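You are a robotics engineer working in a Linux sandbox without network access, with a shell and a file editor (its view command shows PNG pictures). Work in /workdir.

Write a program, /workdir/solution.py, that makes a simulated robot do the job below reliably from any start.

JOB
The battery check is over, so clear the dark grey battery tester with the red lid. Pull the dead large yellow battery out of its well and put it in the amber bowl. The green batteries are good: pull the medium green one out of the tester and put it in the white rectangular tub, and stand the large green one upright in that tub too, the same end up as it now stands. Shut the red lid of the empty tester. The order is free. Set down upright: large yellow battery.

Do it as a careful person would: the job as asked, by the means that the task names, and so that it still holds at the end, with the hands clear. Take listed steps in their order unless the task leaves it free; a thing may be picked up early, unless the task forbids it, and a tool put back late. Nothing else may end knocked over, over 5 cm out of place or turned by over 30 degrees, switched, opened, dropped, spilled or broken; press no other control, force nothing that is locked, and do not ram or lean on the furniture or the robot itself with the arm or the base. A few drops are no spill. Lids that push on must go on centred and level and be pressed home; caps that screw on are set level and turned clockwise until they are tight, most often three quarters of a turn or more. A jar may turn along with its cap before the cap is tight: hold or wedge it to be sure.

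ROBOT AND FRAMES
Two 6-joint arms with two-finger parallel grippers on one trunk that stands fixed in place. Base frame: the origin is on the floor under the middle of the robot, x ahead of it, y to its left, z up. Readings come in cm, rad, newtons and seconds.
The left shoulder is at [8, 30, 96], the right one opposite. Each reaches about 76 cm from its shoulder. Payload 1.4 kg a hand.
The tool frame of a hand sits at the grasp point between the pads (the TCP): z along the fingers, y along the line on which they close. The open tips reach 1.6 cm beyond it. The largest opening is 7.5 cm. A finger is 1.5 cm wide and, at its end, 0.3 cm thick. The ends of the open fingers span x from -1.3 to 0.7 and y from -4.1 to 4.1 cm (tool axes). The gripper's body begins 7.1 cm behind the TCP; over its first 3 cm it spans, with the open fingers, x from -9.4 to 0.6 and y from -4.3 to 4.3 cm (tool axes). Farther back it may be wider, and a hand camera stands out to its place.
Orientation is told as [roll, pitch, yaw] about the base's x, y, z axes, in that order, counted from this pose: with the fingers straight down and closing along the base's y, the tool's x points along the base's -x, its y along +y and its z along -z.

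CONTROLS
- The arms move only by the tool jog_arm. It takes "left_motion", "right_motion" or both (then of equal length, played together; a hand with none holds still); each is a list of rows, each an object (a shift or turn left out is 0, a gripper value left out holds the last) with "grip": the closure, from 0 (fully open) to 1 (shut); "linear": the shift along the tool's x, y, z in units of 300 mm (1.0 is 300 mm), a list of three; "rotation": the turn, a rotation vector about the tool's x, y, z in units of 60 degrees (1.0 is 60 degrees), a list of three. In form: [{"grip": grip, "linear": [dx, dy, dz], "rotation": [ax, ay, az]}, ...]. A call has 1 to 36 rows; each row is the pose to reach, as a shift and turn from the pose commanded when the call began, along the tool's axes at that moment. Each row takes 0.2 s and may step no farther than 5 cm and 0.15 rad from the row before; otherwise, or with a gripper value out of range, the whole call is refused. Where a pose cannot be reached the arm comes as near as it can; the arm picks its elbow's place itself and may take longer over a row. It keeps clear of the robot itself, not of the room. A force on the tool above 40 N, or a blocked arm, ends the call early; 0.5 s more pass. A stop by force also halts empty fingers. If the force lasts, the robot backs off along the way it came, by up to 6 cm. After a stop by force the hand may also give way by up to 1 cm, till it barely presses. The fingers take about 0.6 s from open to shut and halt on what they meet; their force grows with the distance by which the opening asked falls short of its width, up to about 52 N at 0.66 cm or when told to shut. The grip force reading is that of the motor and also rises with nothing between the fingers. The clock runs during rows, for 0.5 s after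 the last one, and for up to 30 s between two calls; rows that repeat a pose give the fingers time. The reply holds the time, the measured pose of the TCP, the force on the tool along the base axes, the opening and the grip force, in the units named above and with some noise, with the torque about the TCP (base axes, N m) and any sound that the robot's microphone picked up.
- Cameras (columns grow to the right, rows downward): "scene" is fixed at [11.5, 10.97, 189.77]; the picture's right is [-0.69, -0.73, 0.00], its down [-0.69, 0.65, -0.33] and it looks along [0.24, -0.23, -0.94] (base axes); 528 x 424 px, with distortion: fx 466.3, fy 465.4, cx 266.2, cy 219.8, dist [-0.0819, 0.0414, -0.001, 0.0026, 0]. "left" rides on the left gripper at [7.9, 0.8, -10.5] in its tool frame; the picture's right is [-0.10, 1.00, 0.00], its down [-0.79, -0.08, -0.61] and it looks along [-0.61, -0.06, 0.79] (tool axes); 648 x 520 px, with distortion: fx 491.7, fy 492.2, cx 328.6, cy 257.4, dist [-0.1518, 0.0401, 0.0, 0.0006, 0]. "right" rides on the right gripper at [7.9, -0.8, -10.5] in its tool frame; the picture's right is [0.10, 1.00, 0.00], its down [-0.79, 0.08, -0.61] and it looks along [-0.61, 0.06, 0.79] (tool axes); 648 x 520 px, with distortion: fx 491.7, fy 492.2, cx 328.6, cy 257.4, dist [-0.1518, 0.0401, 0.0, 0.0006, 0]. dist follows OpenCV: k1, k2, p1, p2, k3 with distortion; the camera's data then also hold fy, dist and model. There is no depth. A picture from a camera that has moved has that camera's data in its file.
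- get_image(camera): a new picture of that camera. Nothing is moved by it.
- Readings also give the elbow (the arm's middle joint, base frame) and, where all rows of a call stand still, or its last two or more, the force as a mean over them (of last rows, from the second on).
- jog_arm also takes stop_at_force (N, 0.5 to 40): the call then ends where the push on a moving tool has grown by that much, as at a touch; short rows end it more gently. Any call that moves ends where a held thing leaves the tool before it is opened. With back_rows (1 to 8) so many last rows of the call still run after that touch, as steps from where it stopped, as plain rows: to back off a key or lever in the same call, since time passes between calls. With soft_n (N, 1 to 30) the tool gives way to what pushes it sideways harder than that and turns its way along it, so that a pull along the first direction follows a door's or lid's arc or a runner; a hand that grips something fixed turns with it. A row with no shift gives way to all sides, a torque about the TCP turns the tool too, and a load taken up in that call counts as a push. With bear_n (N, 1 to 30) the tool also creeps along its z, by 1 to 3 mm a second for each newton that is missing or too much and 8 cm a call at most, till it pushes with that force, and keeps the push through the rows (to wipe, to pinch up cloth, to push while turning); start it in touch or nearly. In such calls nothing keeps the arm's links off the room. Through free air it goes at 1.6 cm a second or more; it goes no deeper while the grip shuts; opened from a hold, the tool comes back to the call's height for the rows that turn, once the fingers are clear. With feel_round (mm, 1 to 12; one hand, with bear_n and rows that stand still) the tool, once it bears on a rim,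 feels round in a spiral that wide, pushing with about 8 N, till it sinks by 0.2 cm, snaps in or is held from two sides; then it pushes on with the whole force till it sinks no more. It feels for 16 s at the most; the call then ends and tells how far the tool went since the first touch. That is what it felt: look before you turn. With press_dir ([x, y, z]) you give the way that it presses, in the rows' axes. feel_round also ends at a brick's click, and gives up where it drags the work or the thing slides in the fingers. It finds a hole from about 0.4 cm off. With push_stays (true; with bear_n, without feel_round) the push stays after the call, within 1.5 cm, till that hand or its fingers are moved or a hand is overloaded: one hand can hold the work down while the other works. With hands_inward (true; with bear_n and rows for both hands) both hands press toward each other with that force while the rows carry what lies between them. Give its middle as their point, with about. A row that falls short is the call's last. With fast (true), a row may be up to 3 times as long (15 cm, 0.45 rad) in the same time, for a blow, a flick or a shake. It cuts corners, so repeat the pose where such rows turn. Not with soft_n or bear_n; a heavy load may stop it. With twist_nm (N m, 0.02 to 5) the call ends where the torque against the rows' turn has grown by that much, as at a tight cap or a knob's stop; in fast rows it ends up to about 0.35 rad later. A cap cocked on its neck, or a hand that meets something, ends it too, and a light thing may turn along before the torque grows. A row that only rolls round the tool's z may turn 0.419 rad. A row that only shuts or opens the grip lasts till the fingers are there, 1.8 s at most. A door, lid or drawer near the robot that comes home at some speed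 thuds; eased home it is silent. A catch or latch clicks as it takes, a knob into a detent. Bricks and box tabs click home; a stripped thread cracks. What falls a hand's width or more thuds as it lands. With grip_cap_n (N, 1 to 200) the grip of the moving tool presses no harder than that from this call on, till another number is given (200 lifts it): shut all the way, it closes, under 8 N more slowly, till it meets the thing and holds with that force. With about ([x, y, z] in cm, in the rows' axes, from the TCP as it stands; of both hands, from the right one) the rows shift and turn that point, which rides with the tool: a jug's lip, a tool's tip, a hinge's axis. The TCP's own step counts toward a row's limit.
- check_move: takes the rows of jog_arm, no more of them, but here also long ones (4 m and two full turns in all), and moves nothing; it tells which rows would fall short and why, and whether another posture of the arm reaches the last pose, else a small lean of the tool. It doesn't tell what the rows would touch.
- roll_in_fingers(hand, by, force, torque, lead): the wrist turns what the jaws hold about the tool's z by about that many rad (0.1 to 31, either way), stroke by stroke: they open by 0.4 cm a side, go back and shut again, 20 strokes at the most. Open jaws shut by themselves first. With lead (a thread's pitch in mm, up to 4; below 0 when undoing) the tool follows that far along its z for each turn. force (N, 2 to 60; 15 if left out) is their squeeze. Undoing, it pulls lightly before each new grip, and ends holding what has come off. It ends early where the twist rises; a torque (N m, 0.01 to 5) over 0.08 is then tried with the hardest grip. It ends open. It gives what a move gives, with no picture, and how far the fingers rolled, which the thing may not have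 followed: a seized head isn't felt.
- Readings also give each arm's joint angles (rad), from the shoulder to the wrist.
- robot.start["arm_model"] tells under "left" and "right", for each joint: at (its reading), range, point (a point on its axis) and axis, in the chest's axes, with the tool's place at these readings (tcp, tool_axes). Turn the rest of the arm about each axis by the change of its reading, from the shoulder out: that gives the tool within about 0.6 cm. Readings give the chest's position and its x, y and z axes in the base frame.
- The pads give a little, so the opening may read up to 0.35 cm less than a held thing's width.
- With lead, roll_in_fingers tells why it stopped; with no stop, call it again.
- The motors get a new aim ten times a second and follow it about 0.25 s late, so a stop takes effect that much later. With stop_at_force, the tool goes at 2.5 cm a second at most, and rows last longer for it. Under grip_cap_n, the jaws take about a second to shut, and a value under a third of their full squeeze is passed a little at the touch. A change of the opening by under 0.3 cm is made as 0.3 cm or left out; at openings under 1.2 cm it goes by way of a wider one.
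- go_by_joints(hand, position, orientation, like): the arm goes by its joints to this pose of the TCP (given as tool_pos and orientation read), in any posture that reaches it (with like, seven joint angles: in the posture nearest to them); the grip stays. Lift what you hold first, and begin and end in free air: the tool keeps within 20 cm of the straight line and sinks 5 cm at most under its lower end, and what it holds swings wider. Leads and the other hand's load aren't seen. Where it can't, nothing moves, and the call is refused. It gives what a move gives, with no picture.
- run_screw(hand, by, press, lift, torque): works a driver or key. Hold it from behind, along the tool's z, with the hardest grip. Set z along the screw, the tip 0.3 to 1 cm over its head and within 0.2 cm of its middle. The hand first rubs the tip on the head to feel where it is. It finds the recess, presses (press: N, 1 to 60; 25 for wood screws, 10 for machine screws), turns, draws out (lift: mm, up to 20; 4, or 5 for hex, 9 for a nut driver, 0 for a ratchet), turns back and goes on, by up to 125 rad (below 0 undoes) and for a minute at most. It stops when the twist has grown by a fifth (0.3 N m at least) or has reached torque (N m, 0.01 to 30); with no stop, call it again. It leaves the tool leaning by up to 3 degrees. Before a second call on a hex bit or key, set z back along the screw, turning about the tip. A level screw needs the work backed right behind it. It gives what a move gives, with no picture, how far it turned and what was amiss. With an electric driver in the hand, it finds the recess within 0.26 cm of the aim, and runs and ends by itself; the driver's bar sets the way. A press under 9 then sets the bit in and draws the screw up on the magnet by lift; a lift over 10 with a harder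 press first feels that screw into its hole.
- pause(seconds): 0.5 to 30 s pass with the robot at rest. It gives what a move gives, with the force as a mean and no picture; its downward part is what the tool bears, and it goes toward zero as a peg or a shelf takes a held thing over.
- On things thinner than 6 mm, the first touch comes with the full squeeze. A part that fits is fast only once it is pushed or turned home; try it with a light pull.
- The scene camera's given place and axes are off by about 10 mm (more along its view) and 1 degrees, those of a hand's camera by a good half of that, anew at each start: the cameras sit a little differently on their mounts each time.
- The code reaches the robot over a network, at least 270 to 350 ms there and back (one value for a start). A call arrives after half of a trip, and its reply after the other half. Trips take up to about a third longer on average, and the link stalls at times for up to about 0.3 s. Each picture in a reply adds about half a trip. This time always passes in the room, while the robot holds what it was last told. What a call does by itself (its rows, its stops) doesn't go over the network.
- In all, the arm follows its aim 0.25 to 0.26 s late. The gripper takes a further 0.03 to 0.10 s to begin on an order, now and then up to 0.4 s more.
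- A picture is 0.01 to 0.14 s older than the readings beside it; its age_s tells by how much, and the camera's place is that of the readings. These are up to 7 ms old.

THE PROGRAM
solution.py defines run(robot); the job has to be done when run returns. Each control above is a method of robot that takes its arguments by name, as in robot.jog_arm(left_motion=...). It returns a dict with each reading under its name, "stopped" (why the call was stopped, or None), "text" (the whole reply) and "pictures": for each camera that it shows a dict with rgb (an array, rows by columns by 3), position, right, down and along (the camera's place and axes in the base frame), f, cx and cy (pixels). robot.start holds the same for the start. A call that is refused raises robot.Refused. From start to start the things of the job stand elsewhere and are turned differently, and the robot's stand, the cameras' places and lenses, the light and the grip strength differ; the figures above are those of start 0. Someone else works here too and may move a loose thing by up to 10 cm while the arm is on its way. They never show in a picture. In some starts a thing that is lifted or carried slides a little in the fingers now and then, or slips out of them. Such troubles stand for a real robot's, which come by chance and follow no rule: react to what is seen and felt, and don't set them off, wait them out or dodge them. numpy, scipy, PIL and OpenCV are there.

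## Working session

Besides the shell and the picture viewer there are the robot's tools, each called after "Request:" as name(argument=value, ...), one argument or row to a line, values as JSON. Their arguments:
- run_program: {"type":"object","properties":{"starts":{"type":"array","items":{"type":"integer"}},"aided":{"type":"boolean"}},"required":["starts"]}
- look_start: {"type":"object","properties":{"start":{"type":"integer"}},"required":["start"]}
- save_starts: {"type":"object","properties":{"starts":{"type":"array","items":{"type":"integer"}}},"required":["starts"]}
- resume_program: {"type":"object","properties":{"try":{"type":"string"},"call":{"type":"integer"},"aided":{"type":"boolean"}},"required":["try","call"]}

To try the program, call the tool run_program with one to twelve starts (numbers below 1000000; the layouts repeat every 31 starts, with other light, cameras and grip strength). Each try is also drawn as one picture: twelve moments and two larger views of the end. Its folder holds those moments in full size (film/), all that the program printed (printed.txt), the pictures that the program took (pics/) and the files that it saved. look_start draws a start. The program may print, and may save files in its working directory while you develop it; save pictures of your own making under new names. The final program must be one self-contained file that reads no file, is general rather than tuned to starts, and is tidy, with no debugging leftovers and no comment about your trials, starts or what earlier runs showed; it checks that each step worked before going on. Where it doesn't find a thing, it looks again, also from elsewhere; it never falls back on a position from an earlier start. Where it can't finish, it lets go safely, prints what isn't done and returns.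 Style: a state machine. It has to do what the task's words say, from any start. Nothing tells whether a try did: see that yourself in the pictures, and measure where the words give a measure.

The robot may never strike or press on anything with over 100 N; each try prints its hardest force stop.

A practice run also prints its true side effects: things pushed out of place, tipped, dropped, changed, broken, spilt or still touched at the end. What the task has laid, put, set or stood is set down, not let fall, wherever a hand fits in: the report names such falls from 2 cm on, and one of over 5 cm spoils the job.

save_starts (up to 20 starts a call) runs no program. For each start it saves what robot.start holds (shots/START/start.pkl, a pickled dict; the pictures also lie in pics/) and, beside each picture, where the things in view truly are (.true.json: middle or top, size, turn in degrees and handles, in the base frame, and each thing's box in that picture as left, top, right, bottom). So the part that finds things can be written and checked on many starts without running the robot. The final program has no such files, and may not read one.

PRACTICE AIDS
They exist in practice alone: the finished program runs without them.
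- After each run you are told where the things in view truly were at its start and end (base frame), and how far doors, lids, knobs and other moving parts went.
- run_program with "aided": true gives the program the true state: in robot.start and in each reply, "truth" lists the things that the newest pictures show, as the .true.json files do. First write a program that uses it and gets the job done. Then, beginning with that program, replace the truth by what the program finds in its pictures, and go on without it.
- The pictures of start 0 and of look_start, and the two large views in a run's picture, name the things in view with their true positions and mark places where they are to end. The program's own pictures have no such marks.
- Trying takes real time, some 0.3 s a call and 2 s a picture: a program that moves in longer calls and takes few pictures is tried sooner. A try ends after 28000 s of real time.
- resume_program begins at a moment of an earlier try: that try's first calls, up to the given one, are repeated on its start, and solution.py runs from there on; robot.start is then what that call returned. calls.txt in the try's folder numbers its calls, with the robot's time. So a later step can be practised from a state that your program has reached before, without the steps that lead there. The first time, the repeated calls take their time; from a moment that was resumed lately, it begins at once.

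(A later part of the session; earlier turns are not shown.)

```bash
cd /workdir && wc -l src/* && cat src/10_geometry.py src/20_arm.py
```

```text
  115 src/10_geometry.py
  230 src/20_arm.py
  306 src/30_vision.py
  263 src/40_things.py
  275 src/50_scene.py
  279 src/60_plan.py
  454 src/70_job.py
 1922 total
"""Clear the battery tester: sort the three batteries and shut the lid.

The scene camera maps the counter. The hand cameras find the batteries, guide the
grasps and check every step. Lengths are in cm, angles in rad, all in the base frame.
"""
from collections import Counter, namedtuple
from contextlib import suppress
from copy import copy
from itertools import product

import cv2
import numpy as np
from scipy.ndimage import map_coordinates
from scipy.optimize import least_squares
from scipy.spatial.transform import Rotation

UP = np.array([0.0, 0.0, 1.0])
FINGERS_DOWN = np.diag([-1.0, 1.0, -1.0])
COUNTER = 91.4
FULL_OPENING = 7.5
DEG = np.pi / 180


class Setback(Exception):
    """A step did not work as planned."""


# ---------------------------------------------------------------- geometry

def rot(vector):
    return cv2.Rodrigues(np.array(vector, float))[0]


def rotvec(matrix):
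    return Rotation.from_matrix(matrix).as_rotvec()


def norm(vector):
    return np.linalg.norm(vector, axis=-1)


def unit(vector):
    return vector / (norm(vector)[..., None] + 1e-12)


def wrap(angle):
    return (angle + np.pi) % (2 * np.pi) - np.pi


def heading(yaw):
    return np.array([np.cos(yaw), np.sin(yaw), 0.0])


def bearing(vector):
    return np.arctan2(vector[1], vector[0])


def between(start, end):
    """The shortest turn, as a rotation vector, from one direction to another."""
    normal = np.cross(start, end)
    return unit(normal) * np.arctan2(norm(normal), start @ end)


def without(vector, direction):
    return vector - (vector @ direction) * direction


def tool_axes(yaw, tilt):
    """Axes of a tool whose fingers lean by tilt from straight down toward the heading yaw."""
    return rot(yaw * UP) @ rot([0, -tilt, 0]) @ FINGERS_DOWN


def ahead(axes):
    """The level direction in which the fingers of a tool point."""
    return heading(bearing(axes[:, 2]))


class Pose(namedtuple("Pose", "p R")):
    """A place and its axes."""

    def __matmul__(self, other):
        return Pose(self.p + self.R @ other.p, self.R @ other.R)

    def inverse(self):
        return Pose(-self.R.T @ self.p, self.R.T)

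    def outer(self, points):
        return np.asarray(points, float) @ self.R.T + self.p

    def inner(self, points):
        return (np.asarray(points, float) - self.p) @ self.R

    def shifted(self, by):
        return Pose(self.p + by, self.R)

    def turned(self, by, pivot):
        turn = rot(by)
        return Pose(pivot + turn @ (self.p - pivot), turn @ self.R)

    def toward(self, other, share):
        return Pose(self.p + share * (other.p - self.p), self.R @ rot(share * rotvec(self.R.T @ other.R)))

    def steps_to(self, other, shift, turn):
        """Evenly spaced poses up to the other one, less than this shift and this turn apart."""
        count = 1 + int(max(norm(other.p - self.p) / shift, norm(rotvec(self.R.T @ other.R)) / turn))
        return [self.toward(other, step / count) for step in range(1, count + 1)]


ORIGIN = Pose(np.zeros(3), np.eye(3))


def level(place, yaw=0.0):
    return Pose(np.array(place, float), rot(yaw * UP))


# ---------------------------------------------------------------- arms

class Arm:
    """Kinematics of one arm, built from the robot's own arm model."""

    def __init__(self, model, chest):
        real = norm(np.array(model["axis"])) > 0.5
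        self.at = np.array(model["at"])[real]
        self.range = np.array(model["range"])[real]
        self.points = np.array(model["point"])[real] + chest
        self.axes = unit(np.array(model["axis"])[real])
        self.tool = Pose(np.array(model["tcp"]) + chest, rot(rotvec(np.array(model["tool_axes"]).T)))
        base, shoulder, elbow, forearm, hand, roll = self.points
        wrist = hand + self.axes[4] * ((roll - hand) @ self.axes[4])
        self.base, self.wrist = base, self.tool.inner(wrist)
        self.shoulder = norm((shoulder - base)[:2]), shoulder[2]
        self.links = norm(np.diff([shoulder, elbow, forearm, wrist], axis=0))
        self.zero = self.angles(self.tool)[0]
        self.signs = np.array([np.sign(wrap(self.angles(self.forward(self.at + step))[0] - self.zero) @ step)
                               for step in 0.01 * np.eye(6)])

    def angles(self, pose):
        upper, fore, last = self.links
        wrist = pose.outer(self.wrist)
        swing = bearing(wrist - self.base)
        out, fingers = heading(swing), pose.R[:, 2]
        pitch = np.arctan2(fingers[2], fingers @ out)
        side = np.arcsin(np.clip(fingers[1] * out[0] - fingers[0] * out[1], -1, 1))
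        far = (wrist - self.base) @ out - self.shoulder[0] - last * np.cos(pitch)
        high = wrist[2] - self.shoulder[1] - last * np.sin(pitch)
        span = np.hypot(far, high)
        bend = np.arccos(np.clip((span ** 2 - upper ** 2 - fore ** 2) / (2 * upper * fore), -1, 1))
        lift = np.arctan2(high, far) + np.arctan2(fore * np.sin(bend), upper + fore * np.cos(bend))
        across = np.cos(pitch) * UP - np.sin(pitch) * out
        roll = np.arctan2(across @ pose.R[:, 1], -across @ pose.R[:, 0])
        return np.array([swing, lift, bend, pitch - lift + bend, side, roll]), upper + fore - span

    def inverse(self, pose):
        """Joint angles for a pose, and the reach that is left over."""
        angles, spare = self.angles(pose)
        return self.at + self.signs * wrap(angles - self.zero), spare

    def forearm(self, pose):
        """Points from the elbow to the wrist."""
        swing, lift, bend = self.angles(pose)[0][:3]
        elbow = np.r_[self.base[:2], self.shoulder[1]] + self.shoulder[0] * heading(swing)
        elbow += self.links[0] * (np.cos(lift) * heading(swing) + np.sin(lift) * UP)
        joint = elbow + self.links[1] * (np.cos(lift - bend) * heading(swing) + np.sin(lift - bend) * UP)
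        return np.vstack([np.linspace(elbow, joint, 7), pose.outer(self.wrist)])

    def chain(self, joints):
        """How each link has moved from where the model has it."""
        links = [ORIGIN]
        for point, axis, turn in zip(self.points, self.axes, joints - self.at):
            links.append(links[-1] @ ORIGIN.turned(axis * turn, point))
        return links[1:]

    def forward(self, joints):
        return self.chain(joints)[-1] @ self.tool

    def skeleton(self, joints):
        return np.array([link.outer(point) for link, point in zip(self.chain(joints), self.points)])


class Hand:
    """One hand. Its poses are true ones: the readings with the measured errors taken out."""

    FRICTION = np.array([0.004, 0.010, 0.007, 0.006, 0.005, 0.005])
    STIFFNESS = np.array([8000, 8000, 8000, 1200, 1200, 1200])
    ERRORS = np.array([0.01, 0.01, 0.01, 0.05, 0.03, 0.05, 2.5, 2.5, 0.4])

    def __init__(self, robot, side):
        self.robot, self.side, self.reply = robot, side, robot.start
        self.arm = Arm(robot.start["arm_model"][side], np.array(robot.start["chest position"]))
        self.told_mount = self.read_pose().inverse() @ camera_pose(robot.start["pictures"][side])
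        self.mount = self.told_mount
        self.offsets, self.shift = np.zeros(6), np.zeros(3)
        self.calibrated = self.heard_click = False
        self.resync()

    def read_pose(self):
        axes = Rotation.from_euler("xyz", self.reply[self.side + "_orientation"]).as_matrix()
        return Pose(np.array(self.reply[self.side + "_tool_pos"], float), axes @ FINGERS_DOWN)

    def resync(self):
        """Take the pose that is read as the one commanded, as after a call that ended early."""
        self.command = self.read_pose()
        self.joints = self.arm.inverse(self.command)[0]
        self.sag, self.drag = np.zeros(6), np.zeros(6)

    def true(self, joints):
        return self.arm.forward(joints + self.offsets).shifted(self.shift)

    @property
    def pose(self):
        return self.true(self.arm.inverse(self.read_pose())[0])

    @property
    def goal(self):
        return self.true(self.joints)

    @property
    def width(self):
        return self.reply[self.side + "_width"]

    @property
    def squeeze(self):
        return self.reply[self.side + "_finger_force"]

    def body(self):
        """Centres and radii of spheres that cover the arm and the hand."""
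        pose = self.pose
        bones = self.arm.skeleton(self.solve(pose)[0] + self.offsets) + self.shift
        bones = np.insert(bones, 5, 1.9 * bones[4] - 0.9 * pose.outer(self.arm.wrist), 0)
        spheres = [(point, 4.6) for ends in zip(bones, bones[1:]) for point in np.linspace(*ends, 7)]
        return spheres + [(pose.outer(sphere[:3]), sphere[3] + 0.6) for sphere in hand_spheres(self.width)]

    def solve(self, pose):
        """Joint readings for a pose, and how far inside the arm's range it lies (cm)."""
        joints, spare = self.arm.inverse(pose.shifted(-self.shift))
        joints = joints - self.offsets
        room = min((joints - self.arm.range[:, 0]).min(), (self.arm.range[:, 1] - joints).min())
        return joints, min(spare, 20 * room)

    def margin(self, *poses):
        return min(self.solve(pose)[1] for pose in poses)

    def radial(self, point):
        return bearing(point - self.arm.base)

    def within_reach(self, pose):
        """The pose, drawn toward the arm's base as far as is needed."""
        options = [pose.shifted(-far * heading(self.radial(pose.p))) for far in range(16)]
        return max(options, key=lambda option: min(1, self.margin(option)))

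    def play(self, path, opening=None, **options):
        """Run through joint goals, leading each by the friction that it has to overcome."""
        aims = [self.command]
        for joints in path:
            self.drag = np.clip(self.drag + joints - self.joints, -self.FRICTION, self.FRICTION)
            self.joints = joints
            led = np.clip(joints + self.sag + self.drag, *(self.arm.range + [0.03, -0.03]).T)
            aims += aims[-1].steps_to(self.arm.forward(led), 4.7, 0.14)
        grip = {} if opening is None else {"grip": 1 - opening / FULL_OPENING}
        for first in range(1, len(aims), 36):
            steps = [self.command.inverse() @ aim for aim in aims[first:first + 36]]
            rows = [{"linear": list(step.p / 30), "rotation": list(rotvec(step.R) / (60 * DEG)), **grip}
                    for step in steps]
            try:
                self.reply = self.robot.jog_arm(**{self.side + "_motion": rows}, **options)
            except self.robot.Refused as refusal:
                self.resync()
                raise Setback(f"a move was refused: {refusal}")
            self.command = aims[first + len(rows) - 1]
            self.heard_click |= "click" in self.reply["text"]
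            if self.reply["stopped"] or "out of reach" in self.reply["text"]:
                self.resync()
                raise Setback(f"the {self.side} arm stopped: {self.reply['stopped'] or 'out of reach'}")

    def move(self, *poses, pace=2.0, opening=None):
        """Go in straight lines through the poses, by pace cm a row."""
        way = [self.goal]
        for pose in poses:
            way += way[-1].steps_to(pose, pace, 0.04 * pace)
        if self.margin(way[-1]) < 0 or self.margin(*way[1:]) < -2:
            raise Setback(f"a pose is beyond the {self.side} arm")
        self.play([self.solve(pose)[0] for pose in way[1:]], opening)

    def swing(self, pose, opening=None, pace=2.5):
        """Go to a pose by the joints, in free air."""
        joints, start = self.solve(pose)[0], self.goal
        rows = int(2 + max(norm(pose.p - start.p) / pace, np.abs(joints - self.joints).max() / 0.06,
                           norm(rotvec(start.R.T @ pose.R)) / 0.08))
        self.play(list(np.linspace(self.joints, joints, rows + 1)[1:]), opening)

    def settle(self, within=0.15):
        """Take out what friction and load leave between the goal and the pose that is read."""
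        for _ in range(4):
            if norm(self.pose.p - self.goal.p) < within:
                break
            error = self.joints - self.arm.inverse(self.read_pose())[0]
            self.sag = np.clip(self.sag + 0.8 * error, -0.06, 0.06)
            self.play([self.joints])

    def grip(self, opening, force=200):
        self.play([self.joints] * 3, opening, grip_cap_n=force)

    def touch_down(self, most):
        """Go down in short steps until the hand no longer follows. Gives whether it met something."""
        for _ in range(int(most / 0.7)):
            high = self.pose.p[2]
            self.move(self.goal.shifted(-0.7 * UP), pace=0.35)
            if high - self.pose.p[2] < 0.25 and self.pose.p[2] - self.goal.p[2] > 0.9:
                return True
        return False

    def press(self, forces):
        """Bear down with each force in turn, easing off in between, until something clicks or the hand sinks.

        Each joint is led by what it will yield. The robot may end a hard push early, which does no harm.
        """
        start, high = self.read_pose(), self.pose.p[2]
        rest, self.sag = self.arm.inverse(start)[0], np.zeros(6)
        heights = np.array([self.arm.forward(rest + step).p[2] for step in 1e-4 * np.eye(6)])
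        yields = (heights - self.arm.forward(rest).p[2]) / 1e-4 / self.STIFFNESS
        for force in forces:
            if self.heard_click or self.pose.p[2] < high - 1.3:
                break
            rising = np.linspace(2, force, 1 + len(start.steps_to(self.arm.forward(rest - force * yields), 4.2, 0.125)))
            with suppress(Setback):
                self.play([rest - now * yields for now in np.r_[rising, force, rising[::-1]]])

    def look(self):
        picture = self.robot.get_image(camera=self.side)["pictures"][self.side]
        joints = self.arm.inverse(camera_pose(picture) @ self.told_mount.inverse())[0]
        return HandView(picture, self, joints)

    def calibrate(self, view, seen, known):
        """Find the errors of the readings from a thing that was seen at one pose and stands at another."""
        from_tool = view.tool.inverse() @ seen

        def misfit(errors):
            now = self.arm.forward(view.joints + errors[:6]).shifted(errors[6:]) @ from_tool
            return np.r_[(now.p - known.p) / 0.1, rotvec(now.R @ known.R.T) / [0.005, 0.005, 0.03],
                         errors / self.ERRORS]

        errors = least_squares(misfit, np.zeros(9)).x
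        self.offsets, self.shift, self.calibrated = errors[:6], errors[6:], True
```

```bash
cd /workdir && cat src/60_plan.py
```

```text
# ---------------------------------------------------------------- planning

Grasp = namedtuple("Grasp", "cost hand axes kind opening push", defaults=[None])
Place = namedtuple("Place", "cost spot axes final")


def hand_spheres(opening):
    """Spheres (x, y, z, radius in the tool frame) that cover the fingers, the gripper and its camera."""
    half = opening / 2
    finger = np.array([[0.2, half + 0.1, 1.3, 0.4], [0.1, half + 0.3, -1, 0.6], [-1.5, half + 0.3, -1, 0.6],
                       [-0.3, half + 0.8, -3, 1.0], [-0.6, half + 1.2, -5, 1.3], [-4, half + 1.2, -5, 1.3],
                       [-1.4, 3, -9, 2.1], [-7.4, 3, -9, 2.1]])
    return np.vstack([finger, finger * [1, -1, 1, 1], [[8.6, 0, -11.4, 2.2], [4, 0, -11.5, 1.2]]])


def attitudes():
    """Axes of a tool that works on a fallen battery straight ahead of its arm, each with its cost."""
    angles = product(np.arange(10, 61, 5) * DEG, np.arange(-60, 61, 15) * DEG, np.arange(-90, 91, 15) * DEG)
    return [(0.6 * abs(turn) + 0.3 * abs(roll) + 2 * abs(tilt - 35 * DEG), tool_axes(turn, tilt) @ rot(roll * UP))
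            for tilt, turn, roll in angles]


def cheapest(options):
    return min(options, key=lambda option: option.cost)


def gripped(held, kind):
    """A battery's pose in the tool frame once the closing fingers have centred it and turned it square."""
    axis = held.R[:, 2]
    square = axis * ([0, 1, 0] if kind == "ends" else [1, 0, 1])
    return Pose(held.p * [1, 0, 1], rot(between(axis, square)) @ held.R)


class Planner:
    """Chooses a grasp, the spot where the battery is set down, and the way there.

    A battery on its end is taken by its "top". A fallen one is taken by a "pivot" near its band, round which it
    swings upright; by its "side" or its "ends", to be laid down; or a fingertip has to "rake" it off a wall first.
    """

    TILTS = np.arange(30, 69, 2.5) * DEG
    TURNS = np.array([0, -10, 10, -20, 20, -30, 30, -40, 40]) * DEG
    DEPTH, SHORT, PIVOT, PAD, RAKE = 1.5, 0.3, 2.1, 0.85, 4.5
    CARRY_HEIGHT = 6.2

    def __init__(self, hands, scene):
        self.hands, self.scene = hands, scene
        self.attitudes, self.tried = attitudes(), []

    def rooms(self, hand, stops, cell, held=None):
        """The room that the arm, with the battery if it is held, has at each (pose, opening)."""
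        points = []
        for pose, opening in stops:
            spheres = hand_spheres(opening)
            if held:
                spheres = np.vstack([spheres, np.c_[held.outer(cell.rims), np.zeros(len(cell.rims))]])
            points.append(np.vstack([pose.outer(spheres[:, :3]), hand.arm.forearm(pose)]))
        points, forearm = np.array(points), (0, len(points[0]) - len(spheres))
        over_floor = points[..., 2] - self.scene.floor_at(points) + np.pad(2 * (spheres[:, 2] > -4), forearm)
        radii = np.pad(spheres[:, 3], forearm, constant_values=3.5)
        return (np.minimum(self.scene.room(points, cell), over_floor) - radii).min(1)

    def cost(self, hand, stops, cell):
        margin = hand.margin(*[pose for pose, _ in stops])
        if margin < 0.4:
            return np.inf
        room = self.rooms(hand, stops, cell).min()
        return 0.5 * max(0, 2.5 - margin) + 2 * max(0, 1 - room) + 10 * max(0, -room)

    # ---- taking hold

    def tip_room(self, cell, grasp):
        """How far behind the axis of a fallen battery the TCP has to stay for the fingertips to clear the floor."""
        dip = np.abs(grasp.axes[2]) @ [0.65, grasp.opening / 2 + 0.27, 1.6]
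        height = cell.height(cell.pose) + (grasp.kind == "pivot") * self.PIVOT * cell.pose.R[2, 2]
        return max(self.PAD, (dip + 0.25 - height) / -grasp.axes[2, 2])

    def approach(self, cell, grasp):
        """Poses to look from, to pause just before the battery, and to grip it."""
        axes, middle = grasp.axes, cell.pose.p
        if grasp.kind == "top":
            grip = Pose(middle + (cell.length / 2 - self.DEPTH) * UP - self.SHORT * ahead(axes), axes)
            walled = max(self.scene.tub.depth(middle), self.scene.bowl.depth(middle)) > 0
            before = grip.shifted(2 * walled * UP - 3.6 * ahead(axes))
        elif grasp.kind == "rake":
            tip = middle - (cell.radius - 0.8) * grasp.push + (cell.radius - 1 + 0.65 * abs(axes[2, 0])) * UP
            grip = Pose(tip - 1.6 * axes[:, 2], axes)
            before = grip.shifted(3 * UP)
        else:
            point = cell.pose.outer((grasp.kind == "pivot") * self.PIVOT * UP)
            grip = Pose(point - self.tip_room(cell, grasp) * axes[:, 2], axes)
            before = grip.shifted(without(2 * UP, axes[:, 1]) - 2.5 * axes[:, 2])
        if cell.in_well:
            return grip.shifted(6 * UP - 7 * ahead(axes)), before, grip
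        tilt = np.arccos(-axes[2, 2])
        axes = rot(np.clip(tilt - 42 * DEG, 0, 12 * DEG) * np.cross(UP, ahead(axes))) @ axes
        look = Pose(middle - axes @ [-2.5, 0, 11.5], axes)
        return look.shifted(max(0, COUNTER + 9 - look.p[2]) * UP), before, grip

    def rate(self, cell, grasp):
        """The grasp with the cost of its reach and room added. Nothing else may come between the closing fingers."""
        if grasp.cost == np.inf:
            return grasp
        look, before, grip = self.approach(cell, grasp)
        if grasp.kind == "rake":
            stops = [(look, 0)] + [(pose.shifted(far * grasp.push), 0)
                                   for pose in (before, grip) for far in (1.5, self.RAKE)]
        else:
            shut = cell.span(grasp.kind)
            stops = [(pose, grasp.opening) for pose in (look, before, before.toward(grip, 0.5), grip)]
            stops += [(grip, (grasp.opening + shut) / 2), (grip.shifted((3 if grasp.kind == "top" else 5) * UP), shut)]
        return grasp._replace(cost=grasp.cost + self.cost(grasp.hand, stops, cell))

    def well_cost(self, cell, yaw):
        """The fingers pass best between two batteries when the neighbour lies a little farther off."""
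        turn = wrap(yaw - bearing(self.scene.tester.pose.R[:, 0]))
        for other in self.scene.others(cell):
            if other.in_well:
                away = turn * np.sign(other.well[1] - cell.well[1]) / DEG
                return (away - 8) ** 2 / 400 if -16 < away < 30 else np.inf
        return (turn / DEG) ** 2 / 1500 if abs(turn) < 36 * DEG else np.inf

    def standing_grasps(self, cell, hand):
        """The best grasp at each lean of the tool."""
        radial = hand.radial(cell.pose.p)
        crowded = cell.in_well or self.scene.room(cell.pose.outer(cell.rims[2::3]), cell).min() < 1.5
        opening = 2 * cell.radius + (0.8 if crowded else 2.6)
        costs = [0.8 * abs(turn) + (self.well_cost(cell, radial + turn) if cell.in_well else 0) for turn in self.TURNS]
        return [cheapest(self.rate(cell, Grasp(cost + abs(tilt - 45 * DEG), hand, tool_axes(radial + turn, tilt),
                                               "top", opening))
                         for turn, cost in zip(self.TURNS, costs)) for tilt in self.TILTS]

    def fallen_grasps(self, cell, hand):
        """All ways to take or rake a fallen battery, not yet rated."""
        axis, facing = cell.pose.R[:, 2], rot(hand.radial(cell.pose.p) * UP)
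        pushes = [side * unit(np.cross(UP, axis)) for side in (-1, 1)]
        crampings = [2 * max(0, 2.5 - self.scene.room(cell.pose.outer(cell.rims) + 3 * push, cell).min())
                     for push in pushes]
        grasps, rakes = [], []
        for cost, axes in self.attitudes:
            axes = facing @ axes
            skew, slope = np.arcsin(min(1, abs(axis @ axes[:, 1]))), abs(axes[2, 1])
            if slope < 0.01:
                rakes += [Grasp(8 + cost + cramping, hand, axes, "rake", 0, push)
                          for push, cramping in zip(pushes, crampings)]
            cost += (6 if lies(cell.pose) else 1) * slope ** 2
            if skew > 78 * DEG:
                cost += 1 + 4 * cell.upright + 30 * np.cos(skew) ** 2
                grasps.append(Grasp(cost, hand, axes, "ends", FULL_OPENING))
            for dislike, gap in ((0, 1.6), (1.5, 0.9)) if skew < 28 * DEG else ():
                side = Grasp(cost + dislike + 8 * skew ** 2, hand, axes, "side",
                             (2 * cell.radius + 2 * np.sin(skew)) / np.cos(skew) + gap)
                grasps.append(side._replace(cost=side.cost + 4 * cell.upright))
                grasps += [side._replace(kind="pivot")] * bool(cell.upright and skew < 14 * DEG)
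        return rakes + [grasp for grasp in grasps if self.tip_room(cell, grasp) < 1.25]

    def tipped(self, cell, pose, axes, angle):
        """A pose that turns along while a battery on its end tips away from a tool with these axes."""
        edge = cell.pose.p + cell.radius * ahead(axes) - cell.length / 2 * UP
        return pose.turned(angle * np.cross(UP, ahead(axes)), edge)

    def with_sequel(self, cell, grasp):
        """A grasp by the top with the cost of what comes after it added."""
        if cell.on_its_head():
            room = self.scene.room(self.tipped(cell, cell.pose, grasp.axes, 90 * DEG).outer(cell.rims), cell).min()
            return grasp._replace(cost=grasp.cost + 2 * max(0, 3 - room))
        held = gripped(self.approach(cell, grasp)[2].inverse() @ cell.pose, grasp.kind)
        return grasp._replace(cost=grasp.cost + self.best_place(cell, grasp.hand, held, grasp.axes).cost)

    def plan(self, cell, present):
        """The cheapest grasp, or None. The present hand is liked better, and what has failed here before less."""
        failed = [grasp for place, grasp in self.tried if norm(place - cell.pose.p) < 1.5]

        def dislike(grasp):
            alike = [1 + 2 * (np.trace(old.axes.T @ grasp.axes) > 2.95) for old in failed if old.kind == grasp.kind]
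            return sum(alike) + 0.4 * (grasp.hand is not present)

        options, complete = ((self.standing_grasps, self.with_sequel) if on_end(cell.pose)
                             else (self.fallen_grasps, self.rate))
        grasps = [grasp._replace(cost=grasp.cost + dislike(grasp)) for hand in self.hands
                  for grasp in options(cell, hand)]
        best = Grasp(30, None, None, None, None)
        for grasp in sorted(grasps, key=lambda grasp: grasp.cost):
            if grasp.cost < best.cost:
                best = cheapest([best, complete(cell, grasp)])
        return best if best.hand else None

    # ---- setting down

    def stance(self, cell, held, spot, axes):
        """The tool's pose in which the held battery rests on the spot; one that is nearly on end is stood straight."""
        axis = axes @ held.R[:, 2]
        if abs(axis[2]) > 0.7:
            axes = rot(between(axis, axis[2] * UP)) @ axes
        return Pose(spot + cell.height(Pose(spot, axes @ held.R)) * UP - axes @ held.p, axes)

    def place_cost(self, cell, hand, held, spot, axes):
        down, opening = self.stance(cell, held, spot, axes), cell.release_opening(held)
        return self.cost(hand, [(down, opening), (down.shifted(5.5 * UP), opening)], cell)

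    def place(self, cell, hand, held, ways, spots, best):
        """Improve on the best place with (cost, axes) of a tool straight ahead of its arm, and with these spots."""
        ways = sorted(ways, key=lambda way: way[0])
        for spot in sorted(spots, key=lambda spot: spot.cost):
            facing = rot(hand.radial(spot.spot) * UP)
            for cost, axes in ways:
                if spot.cost + cost < best.cost:
                    cost += spot.cost + self.place_cost(cell, hand, held, spot.spot, facing @ axes)
                    best = cheapest([best, spot._replace(cost=cost, axes=facing @ axes)])
        return best

    def elbow_room(self, cell, spot):
        gaps = [norm((other.pose.p - spot)[:2]) for other in self.scene.others(cell)]
        return max(0, 7.5 - min(gaps, default=9)) ** 2 / 2

    def home_spots(self, cell, hand):
        """Spots in the battery's home. One that leaves room for another battery is liked better."""
        scene, home = self.scene, self.scene.home(cell)
        shared = any(other.home == cell.home and not scene.is_done(other) for other in scene.cells if other is not cell)
        spots = []
        for spot in home.spots():
            off = home.pose.inner(spot)
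            cost = 0.6 * max(0, 6 - home.depth(spot)) + 0.05 * norm(off[:2]) + self.elbow_room(cell, spot)
            if shared:
                cost += max(0, 4 - abs(off[0])) - 0.08 * (spot - home.pose.p) @ heading(hand.radial(spot)) + 0.5
            spots.append(Place(cost, spot, None, True))
        return spots

    def relay_spots(self, cell):
        """Free spots on the counter from which the hand on the home's side can take the battery on."""
        scene = self.scene
        base = min((hand.arm.base for hand in self.hands), key=lambda base: norm(base - scene.home(cell).pose.p))
        spots = []
        for x, y in product(range(-21, 0, 3), range(-18, 19, 3)):
            spot = np.r_[scene.tester.pose.p[:2] + [x, y], COUNTER]
            room = -max(thing.depth(spot) for thing in (scene.tub, scene.bowl, scene.tester))
            if room > 3.5 and scene.is_counter(spot):
                cost = 3 + 0.4 * max(0, 7 - room) + 0.3 * max(0, norm((spot - base)[:2]) - 54)
                spots.append(Place(cost + self.elbow_room(cell, spot), spot, None, False))
        return spots

    def ways_down(self, cell, held, axes):
        """The ways to stand the held battery, and to lay it: pointing at the arm, if it is still to be stood up."""
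        axis, ways = axes @ held.R[:, 2], []
        rise = axis[2] if cell.upright else abs(axis[2])
        if rise > 0.3:
            axes = rot(between(axis, axis[2] * UP)) @ axes
            ways += [(0.8 * abs(turn), rot((turn - bearing(axes[:, 2])) * UP) @ axes)
                     for turn in np.array([0, -20, 20, -40, 40]) * DEG]
        for cost, axes in self.attitudes if rise < 0.9 else ():
            _, across, slope = axes @ held.R[:, 2]
            if abs(slope) < 0.3:
                ways.append((cost + 12 * slope ** 2 + 4 * axes[2, 1] ** 2 + cell.upright * (6 + 8 * across ** 2), axes))
        return ways

    def best_place(self, cell, hand, held, axes):
        ways = self.ways_down(cell, held, axes)
        best = self.place(cell, hand, held, ways, self.home_spots(cell, hand), Place(30, None, None, False))
        return best if best.cost < 3 else self.place(cell, hand, held, ways, self.relay_spots(cell), best)

    # ---- carrying

    def route(self, cell, hand, held, down):
        """Poses that take the held battery over its spot with most room, and no higher than is needed."""
        def at_height(pose, height):
            return pose.shifted((COUNTER + height - (pose @ held).outer(cell.rims)[:, 2].min()) * UP)

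        start, routes = hand.goal, []
        for rise, (back, bow) in product((0, 2.5, 5, 9), ((0, 0), (4, 0), (0, 6), (4, 6), (4, 12))):
            first = at_height(start.shifted(-back * ahead(start.R)), self.CARRY_HEIGHT + rise)
            last = at_height(down, self.CARRY_HEIGHT + rise)
            middle = first.toward(last, 0.5)
            middle = hand.within_reach(middle.shifted(-bow * heading(hand.radial(middle.p))))
            way = [first, middle, last, at_height(down, self.CARRY_HEIGHT)]
            poses = [first] + [pose for a, b in zip(way, way[1:]) for pose in a.steps_to(b, 1.5, 0.3)][:-1]
            rooms = self.rooms(hand, [(pose, hand.width) for pose in poses], cell, held)
            cost = 0.5 * rise + 0.1 * (back + bow) + (np.maximum(0, 1.5 - rooms) ** 2).sum()
            routes.append((cost + 10 * max(0, -hand.margin(*poses)), way))
        return min(routes, key=lambda route: route[0])[1]
```

```bash
cd /workdir && cat src/70_job.py
```

```text
# ---------------------------------------------------------------- the state machine

class Job:
    """Each state is a method that does its step, checks it and returns the next state."""

    CELL_TRIES, LID_TRIES, SETBACKS, SURE = 30, 6, 40, 0.9

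    def __init__(self, robot):
        self.hands = [Hand(robot, side) for side in ("left", "right")]
        self.scene = Scene(robot, self.hands)
        self.cells, self.tester = self.scene.cells, self.scene.tester
        self.planner = Planner(self.hands, self.scene)
        self.hand = self.hands[0]
        self.cell = self.grasp = self.opening = self.place = self.held = None
        self.lid_shut, self.inspected, self.tries = False, [], Counter()

    def run(self):
        state, setbacks = self.wake, 0
        while state:
            try:
                state = state()
            except Setback as setback:
                print(f"{state.__name__}: {setback}")
                setbacks += 1
                state = self.recover if setbacks < self.SETBACKS else self.give_up if setbacks < self.SETBACKS + 3 else None
        left = [f"the {cell.name} is not set down in the {cell.home}" for cell in self.cells if not self.scene.is_done(cell)]
        left += [] if self.lid_shut else ["the lid is not shut"]
        print("Not done: " + "; ".join(left) if left else "The job is done.")

    # ---- moves that the states share

    def clear_of(self, hand, pose):
        """A pose drawn back from this one and high enough to travel at."""
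        return hand.within_reach(pose.shifted(max(0, COUNTER + 15 - pose.p[2]) * UP - 3 * heading(hand.radial(pose.p))))

    def withdraw(self, hand):
        """Lift the hand from among the things."""
        if hand.goal.p[2] < COUNTER + 9:
            hand.swing(hand.within_reach(hand.goal.shifted(5 * UP - 1.5 * ahead(hand.goal.R))), pace=1.0)
        if hand.goal.p[2] < COUNTER + 14:
            hand.swing(self.clear_of(hand, hand.goal), FULL_OPENING)

    def park(self, hand):
        yaw = np.sign(hand.arm.base[1]) * 35 * DEG
        rest = Pose(hand.arm.base * [1, 1, 0] + 24 * heading(yaw) + (COUNTER + 17) * UP, tool_axes(yaw, 30 * DEG))
        if norm(hand.goal.p - rest.p) > 2:
            self.withdraw(hand)
            hand.swing(rest)

    def take(self, hand):
        """Make this the working hand, with the other one out of its way."""
        for other in self.hands:
            if other is not hand:
                self.park(other)
        self.hand = hand

    def nearest_hand(self, place):
        return min(self.hands, key=lambda hand: norm(hand.arm.base - place))

    def travel(self, pose):
        self.withdraw(self.hand)
        self.hand.swing(self.clear_of(self.hand, pose), FULL_OPENING)
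        self.hand.swing(pose, pace=2.0)

    def look_at(self, target, least_tilt, turn=0.0):
        """Bring the working hand to where its camera shows the target under the fingertips, as steeply as asked."""
        hand = self.hand
        self.withdraw(hand)
        for share, tilt in product((1, 0.7, 0.4, 0), np.arange(least_tilt, 56 * DEG, 2 * DEG)):
            axes = tool_axes(hand.radial(target) + share * turn, tilt)
            eye = (COUNTER + 15.5) * UP + axes @ hand.told_mount.p
            far = (eye[2] - target[2]) * np.tan(tilt + 20 * DEG + 6 * DEG * ramp(tilt, 25 * DEG, 40 * DEG))
            pose = Pose((target - eye - far * ahead(axes)) * [1, 1, 0] + (COUNTER + 15.5) * UP, axes)
            if hand.margin(pose) > 1 and (self.tester.pose is None or self.tester.depth(pose.p) < -3):
                hand.swing(pose, FULL_OPENING)
                return hand.look()
        raise Setback("there is no pose to look from")

    def holds(self):
        return -0.55 < self.hand.width - self.cell.span(self.grasp.kind) < (0.4 if self.grasp.kind == "ends" else 0.13)

    def shut(self, force=200):
        """Close the fingers. They are opened a little and closed again while the battery sticks askew."""
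        hand = self.hand
        hand.grip(0, force)
        for _ in range(3):
            if not self.holds() and self.cell.span(self.grasp.kind) < hand.width < FULL_OPENING - 0.5:
                hand.grip(hand.width + 0.4)
                hand.grip(0, force)
        if not self.holds():
            raise Setback(f"the fingers did not close on the {self.cell.name} alone")

    def pinch(self):
        """Loosen the grip until the battery can turn between the pads but is still held."""
        hand = self.hand
        opening = hand.width - 0.01
        for _ in range(12):
            hand.grip(opening + 0.5)
            hand.grip(opening)
            squeeze = hand.squeeze
            hand.grip(opening)
            squeeze = (squeeze + hand.squeeze) / 2
            if 1.4 < squeeze < 3.1:
                break
            opening += np.clip((squeeze - 2.2) / 130, -0.02, 0.04) - 0.01 * (squeeze < 1.4)

    def see_held(self, *swings):
        """Update how the battery sits in the fingers. It may have swung round the pads by one of these angles."""
        if not self.holds():
            raise Setback(f"the {self.cell.name} is not in the fingers")
        view = self.hand.look()
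        guesses = [view.tool @ self.held.turned([0, swing, 0], Planner.PAD * UP) for swing in swings or [0]]
        pose, found = max((sight_cell(view, self.cell, guess, [0.7, 0.2, 0.7], [0.04, 0.15, 0.04], view.tool.R)
                           for guess in guesses), key=lambda pair: pair[1])
        if found > 0.45:
            self.held = view.tool.inverse() @ pose

    # ---- states: getting to know the place

    def wake(self):
        for hand in self.hands:
            self.park(hand)
        return self.survey

    def survey(self):
        """Map the counter. What the scene camera does not show is looked for with the hands."""
        scene, self.cell = self.scene, None
        for hand in self.hands:
            self.park(hand)
        scene.counter = scene.look()
        missing = scene.survey(scene.counter, [scene.tester, scene.tub, scene.bowl])
        for side in (30, 0, -30):
            if missing:
                target = np.array([58, side, COUNTER])
                self.take(self.nearest_hand(target))
                missing = scene.survey(self.look_at(target, 42 * DEG), missing)
        if missing:
            raise Setback(f"the {missing[0].NAME} was not found")
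        return self.calibrate

    def calibrate(self):
        """Measure the errors of each hand against the tester."""
        scene = self.scene
        for hand in self.hands:
            if not hand.calibrated:
                self.take(hand)
                view = self.look_at(self.tester.pose.outer(Tester.MIDDLE), 40 * DEG)
                hand.grip(4.2)
                hand.mount, found = fit_mount(hand, [view, hand.look()])
                if found < 0.45:
                    raise Setback("the fingers were not found in the picture")
                view.place()
                seen, found = sight_tester(view, self.tester.model(self.cells), self.tester.pose, 200)
                score, now = scene.find(scene.look(), self.tester)
                if found < 0.55 or (score > Tester.LEAST_SCORE and norm(now.p - self.tester.pose.p) > 1.5):
                    raise Setback("the tester is not where it was")
                hand.calibrate(view, seen, self.tester.pose)
                view.place()
                for cell in self.cells:
                    if cell.pose is None:
                        scene.spot(view, cell)
        return self.choose

    def choose(self):
        """Loose batteries come first, since they may stand in the way of those in the tester."""
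        todo = [cell for cell in self.cells if not self.scene.is_done(cell) and self.tries[cell] < self.CELL_TRIES]
        self.cell = next((cell for cell in todo if cell.pose is None), None)
        if self.cell:
            return self.search
        self.cell = next((cell for cell in todo if cell.sure_of_ends < self.SURE), None)
        if self.cell:
            return self.examine
        if not todo:
            empty = not any(cell.in_well for cell in self.cells)
            return self.check_lid if empty and not self.lid_shut and self.tries["lid"] < self.LID_TRIES else self.inspect
        loose = [cell for cell in todo if not cell.in_well][:1]
        plans = [(cell, self.planner.plan(cell, self.hand)) for cell in loose or todo]
        self.cell, grasp = min(plans, key=lambda pair: pair[1].cost if pair[1] else np.inf)
        self.tries[self.cell] += 1 if grasp else 8
        if not grasp:
            raise Setback(f"no hand can take the {self.cell.name}")
        self.take(grasp.hand)
        self.grasp = grasp
        return self.aim

    def search(self):
        """Look where the scene camera shows the battery's colour, in its well, where it was last, and all round."""
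        cell, scene = self.cell, self.scene
        self.tries[cell] += 1
        targets = scene.patches(cell)[:3] + [cell.last_place] * (cell.last_place is not None)
        targets += [self.tester.pose.p + [x, y, 0] for x, y in ((-16, -8), (-16, 8), (-10, -22), (-10, 22), (3, -12), (3, 12))]
        for target in targets:
            target = np.r_[target[:2], COUNTER + 2]
            hands = sorted(self.hands, key=lambda hand: norm(hand.arm.base - target))
            for hand in hands if norm(hands[1].arm.base - target) < 66 else hands[:1]:
                self.take(hand)
                view = self.look_at(target, 20 * DEG, (0, 25, -25)[self.tries[cell] % 3] * DEG)
                if cell.well is not None and self.tester.depth(target) > -2:
                    scene.check_well(view, cell)
                scene.take_stock(view)
                if cell.pose is not None:
                    return self.choose
        self.tries[cell] += 8
        raise Setback(f"the {cell.name} was not found")

    def examine(self):
        """Look at a battery that was lost from the side, until it is clear which end is which."""
        cell = self.cell
        axis, tilt = cell.pose.R[:, 2], (45 if on_end(cell.pose) else 10) * DEG
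        views = [(hand, turn) for hand in self.hands for turn in np.array([-45, -20, 0, 20, 45]) * DEG
                 if hand is self.hand or norm(hand.arm.base - cell.pose.p) < 66]
        views.sort(key=lambda view: abs(heading(view[0].radial(cell.pose.p) + view[1]) @ axis)
                   + 0.4 * (view[0] is not self.hand) + 0.1 * abs(view[1]))
        for hand, turn in views[:5]:
            if cell.sure_of_ends < self.SURE:
                self.take(hand)
                if not self.scene.see_cell(self.look_at(cell.pose.p, tilt, turn), cell):
                    raise Setback(f"the {cell.name} is not where it was")
        cell.sure_of_ends = max(cell.sure_of_ends, self.SURE)
        return self.choose

    # ---- states: moving a battery

    def aim(self):
        """Look at the battery from close by; plan anew if it is not where it was thought to be."""
        cell, planned = self.cell, self.cell.pose
        self.planner.tried.append((planned.p, self.grasp))
        self.travel(self.planner.approach(cell, self.grasp)[0])
        if not self.scene.see_cell(self.hand.look(), cell):
            raise Setback(f"the {cell.name} is not where it was")
        if has_moved(cell.pose, planned, 10 * DEG):
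            self.planner.tried.pop()
            return self.choose
        return self.reach

    def reach(self):
        """Line the fingers up just before the battery, then put them round it."""
        cell, hand, grasp = self.cell, self.hand, self.grasp
        self.opening = grasp.opening
        _, before, grip = self.planner.approach(cell, grasp)
        hand.move(before.shifted(UP - ahead(grasp.axes)), opening=self.opening)
        for _ in range(4):
            hand.move(before, pace=0.6)
            hand.settle()
            planned = cell.pose
            if not self.scene.see_cell(hand.look(), cell) or has_moved(cell.pose, planned, 25 * DEG):
                raise Setback(f"the {cell.name} has moved")
            _, before, grip = self.planner.approach(cell, grasp)
            off = without(hand.pose.p - before.p, unit(grip.p - before.p))
            if abs(off @ grasp.axes[:, 1]) < 0.2 and norm(off) < 0.45:
                break
        hand.move(grip, pace=0.5)
        if grasp.kind == "rake":
            return self.rake
        hand.settle(0.25)
        return self.tip_over if cell.on_its_head() else self.close

    def rake(self):
        """Roll a fallen battery out into the open with the fingertips."""
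        cell, hand, push = self.cell, self.hand, Planner.RAKE * self.grasp.push
        place = cell.pose.p
        cell.lose(place + push / 2)
        hand.move(hand.goal.shifted(push), pace=0.3)
        return self.survey

    def tip_over(self):
        """Ease a battery that stands on its head over onto its side, from where it can be swung upright."""
        cell, hand, start = self.cell, self.hand, self.hand.goal
        self.shut(15)
        self.pinch()
        hand.move(*[Pose(self.planner.tipped(cell, start, start.R, angle).p, start.R)
                    for angle in np.arange(10, 61, 10) * DEG], pace=0.5)
        hand.grip(self.opening)
        cell.pose = self.planner.tipped(cell, cell.pose, start.R, 90 * DEG)
        return self.verify

    def close(self):
        cell, pivot = self.cell, self.grasp.kind == "pivot"
        held = gripped(self.hand.pose.inverse() @ cell.pose, self.grasp.kind)
        self.shut(15 if pivot else 200)
        self.held, cell.set_down, self.inspected = held, False, []
        return self.hang if pivot else self.lift

    def lift(self):
        cell, hand = self.cell, self.hand
        hand.move(hand.goal.shifted(3 * UP), pace=0.5)
        hand.settle(0.4)
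        self.see_held()
        cell.in_well = False
        return self.carry

    def hang(self):
        """Lift a fallen battery by its top in a pinch so light that it swings upright."""
        cell, hand = self.cell, self.hand
        self.pinch()
        with suppress(Setback):
            hand.move(hand.goal.shifted(5.5 * UP), pace=0.5)
            pivot = hand.goal.outer(Planner.PAD * UP)
            cell.pose = level(pivot - Planner.PIVOT * UP)
            grasp = cheapest(self.planner.standing_grasps(cell, hand))
            if grasp.cost < 10:
                hand.move(Pose(pivot - Planner.PAD * grasp.axes[:, 2], grasp.axes), pace=1.0)
        hand.grip(0)
        to_hang = between(self.held.R[:, 2] * [1, 0, 1], hand.pose.R[2] * [1, 0, 1])[1]
        self.see_held(*np.linspace(0, to_hang + np.sign(to_hang) * 20 * DEG, 7))
        return self.carry

    def carry(self):
        """Take the battery over its home, or over a spot where the other hand can take it on."""
        cell, hand, planner, home = self.cell, self.hand, self.planner, self.scene.home(self.cell)
        self.scene.follow(home)
        self.place = planner.best_place(cell, hand, self.held, hand.goal.R)
        if self.place.spot is None:
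            raise Setback(f"there is no spot for the {cell.name}")
        down = planner.stance(cell, self.held, self.place.spot, self.place.axes)
        hand.move(*planner.route(cell, hand, self.held, down))
        hand.settle(0.4)
        self.see_held()
        if self.place.final and self.scene.follow(home):
            raise Setback(f"the {home.NAME} has been moved")
        if planner.place_cost(cell, hand, self.held, self.place.spot, self.place.axes) > self.place.cost + 3:
            raise Setback(f"the {cell.name} has shifted in the fingers")
        return self.lower

    def lower(self):
        hand, down = self.hand, self.planner.stance(self.cell, self.held, self.place.spot, self.place.axes)
        hand.move(down.shifted(1.5 * UP), pace=1.0)
        hand.settle(0.25)
        if not hand.touch_down(5.6):
            raise Setback(f"the {self.cell.name} met no floor")
        if hand.pose.p[2] > down.p[2] + 2:
            raise Setback(f"the {self.cell.name} met something above the floor")
        return self.release

    def release(self):
        cell, hand = self.cell, self.hand
        pose = hand.pose @ self.held
        hand.move(hand.goal.shifted(0.5 * (hand.pose.p[2] - hand.goal.p[2]) * UP))
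        self.opening = cell.release_opening(self.held)
        hand.grip(self.opening)
        cell.pose, cell.set_down, self.held = level(pose.p) if stands(pose) else pose, True, None
        return self.verify

    def verify(self):
        cell = self.cell
        view = self.look_at(cell.pose.p, 32 * DEG)
        if not self.scene.see_cell(view, cell):
            raise Setback(f"the {cell.name} did not stay as it was set down")
        return self.choose

    # ---- states: the lid

    def on_tab(self, angle, tilt, hook, above):
        """The pose in which the shut fingers lie on the end of the lid's tab and reach past it by hook."""
        tester = self.tester
        square = bearing(tester.pose.R[:, 0])
        axes = tool_axes(square + 0.6 * wrap(self.hand.radial(tester.pose.p) - square), tilt)
        return Pose(tester.pose.outer(tester.on_lid(angle, 6.17)) - axes @ [0.65, 0, 1.6 - hook] + above * UP, axes)

    def steepest_tilt(self, angle, hook, above):
        for tilt in np.arange(45, 90, 3) * DEG:
            if self.hand.margin(self.on_tab(angle, tilt, hook, above)) > 1.2:
                return tilt
        raise Setback("the lid is out of reach")

    def check_lid(self):
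        """Measure the lid's angle. Until the catch has taken it, the lid rests a little ajar."""
        tester = self.tester
        self.tries["lid"] += 1
        self.take(self.nearest_hand(tester.pose.p))
        self.scene.see_lid(self.look_at(tester.pose.outer(Tester.MIDDLE), 37 * DEG))
        self.lid_shut = tester.lid < (8 if self.hand.heard_click else 1.5) * DEG
        self.hand.heard_click = False
        if self.lid_shut or self.tries["lid"] >= self.LID_TRIES:
            return self.choose
        return self.pull_lid if tester.lid > 12 * DEG else self.press_lid

    def pull_lid(self):
        """Hook the fingers over the tab and draw the lid down along its arc."""
        hand, tester = self.hand, self.tester
        tilt = self.steepest_tilt(tester.lid, 2.2, 2.5)
        low_tilt, bear = max(self.steepest_tilt(0, 1.8, 2), min(tilt, 55 * DEG)), 1.5 + self.tries["lid"]
        arc = [self.on_tab(share * Tester.LID_OPEN, low_tilt + share * (tilt - low_tilt), 1 + 1.2 * share,
                           -0.8 - (bear - 0.8) * share) for share in np.linspace(tester.lid / Tester.LID_OPEN, 0, 11)]
        over = self.on_tab(tester.lid, tilt, 2.2, 2.5)
        hand.swing(self.clear_of(hand, over.shifted(UP - 4 * ahead(over.R))), 0)
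        hand.move(hand.within_reach(over.shifted(UP)), over, pace=1.0)
        hand.settle(0.3)
        tester.lid = 0
        hand.move(*arc, pace=0.6)
        return self.check_lid if hand.heard_click else self.press_lid

    def press_lid(self):
        """Set the fingertips on the tab and press harder and harder until the catch clicks."""
        hand, hook = self.hand, 1.8 - 0.15 * self.tries["lid"]
        over = self.on_tab(0, self.steepest_tilt(0, hook, 3.2), hook, 3.2)
        if norm(hand.goal.p - over.p) > 7:
            hand.swing(self.clear_of(hand, over), 0)
        hand.move(over, pace=1.0)
        hand.settle(0.25)
        if hand.touch_down(5) and hand.pose.p[2] > over.p[2] - 3.6:
            hand.press((10, 17, 24, 30, 35))
        return self.check_lid

    # ---- states: ending

    def inspect(self):
        """Look once more at all that was set down."""
        scene = self.scene
        for hand in self.hands:
            self.park(hand)
        scene.survey(scene.look(), [scene.tub, scene.bowl])
        for cell in self.cells:
            if scene.is_done(cell) and cell not in self.inspected:
                self.inspected.append(cell)
                self.take(self.nearest_hand(cell.pose.p))
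                if not scene.see_cell(self.look_at(cell.pose.p, 32 * DEG), cell) or not scene.is_done(cell):
                    raise Setback(f"the {cell.name} is no longer in its place")
        return self.finish

    def finish(self):
        for hand in self.hands:
            self.park(hand)

    def let_go(self):
        """Open the fingers. A battery that they still hold is first lowered onto what is under it."""
        cell, hand = self.cell, self.hand
        if self.held is not None:
            if self.holds():
                hand.touch_down(20)
                cell.set_down = True
            cell.lose((hand.pose @ self.held).p)
            self.held = None
        if cell and self.opening and hand.width < self.opening:
            hand.grip(self.opening)

    def recover(self):
        """Go on with a battery that is still held; otherwise get clear and take stock."""
        cell, hand = self.cell, self.hand
        if self.held is not None:
            hand.grip(0)
            self.tries[cell] += 2
            if self.holds() and self.tries[cell] < self.CELL_TRIES:
                return self.lift
        self.let_go()
        return self.survey

    def give_up(self):
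        self.let_go()
        return self.finish


def run(robot):
    Job(robot).run()
```

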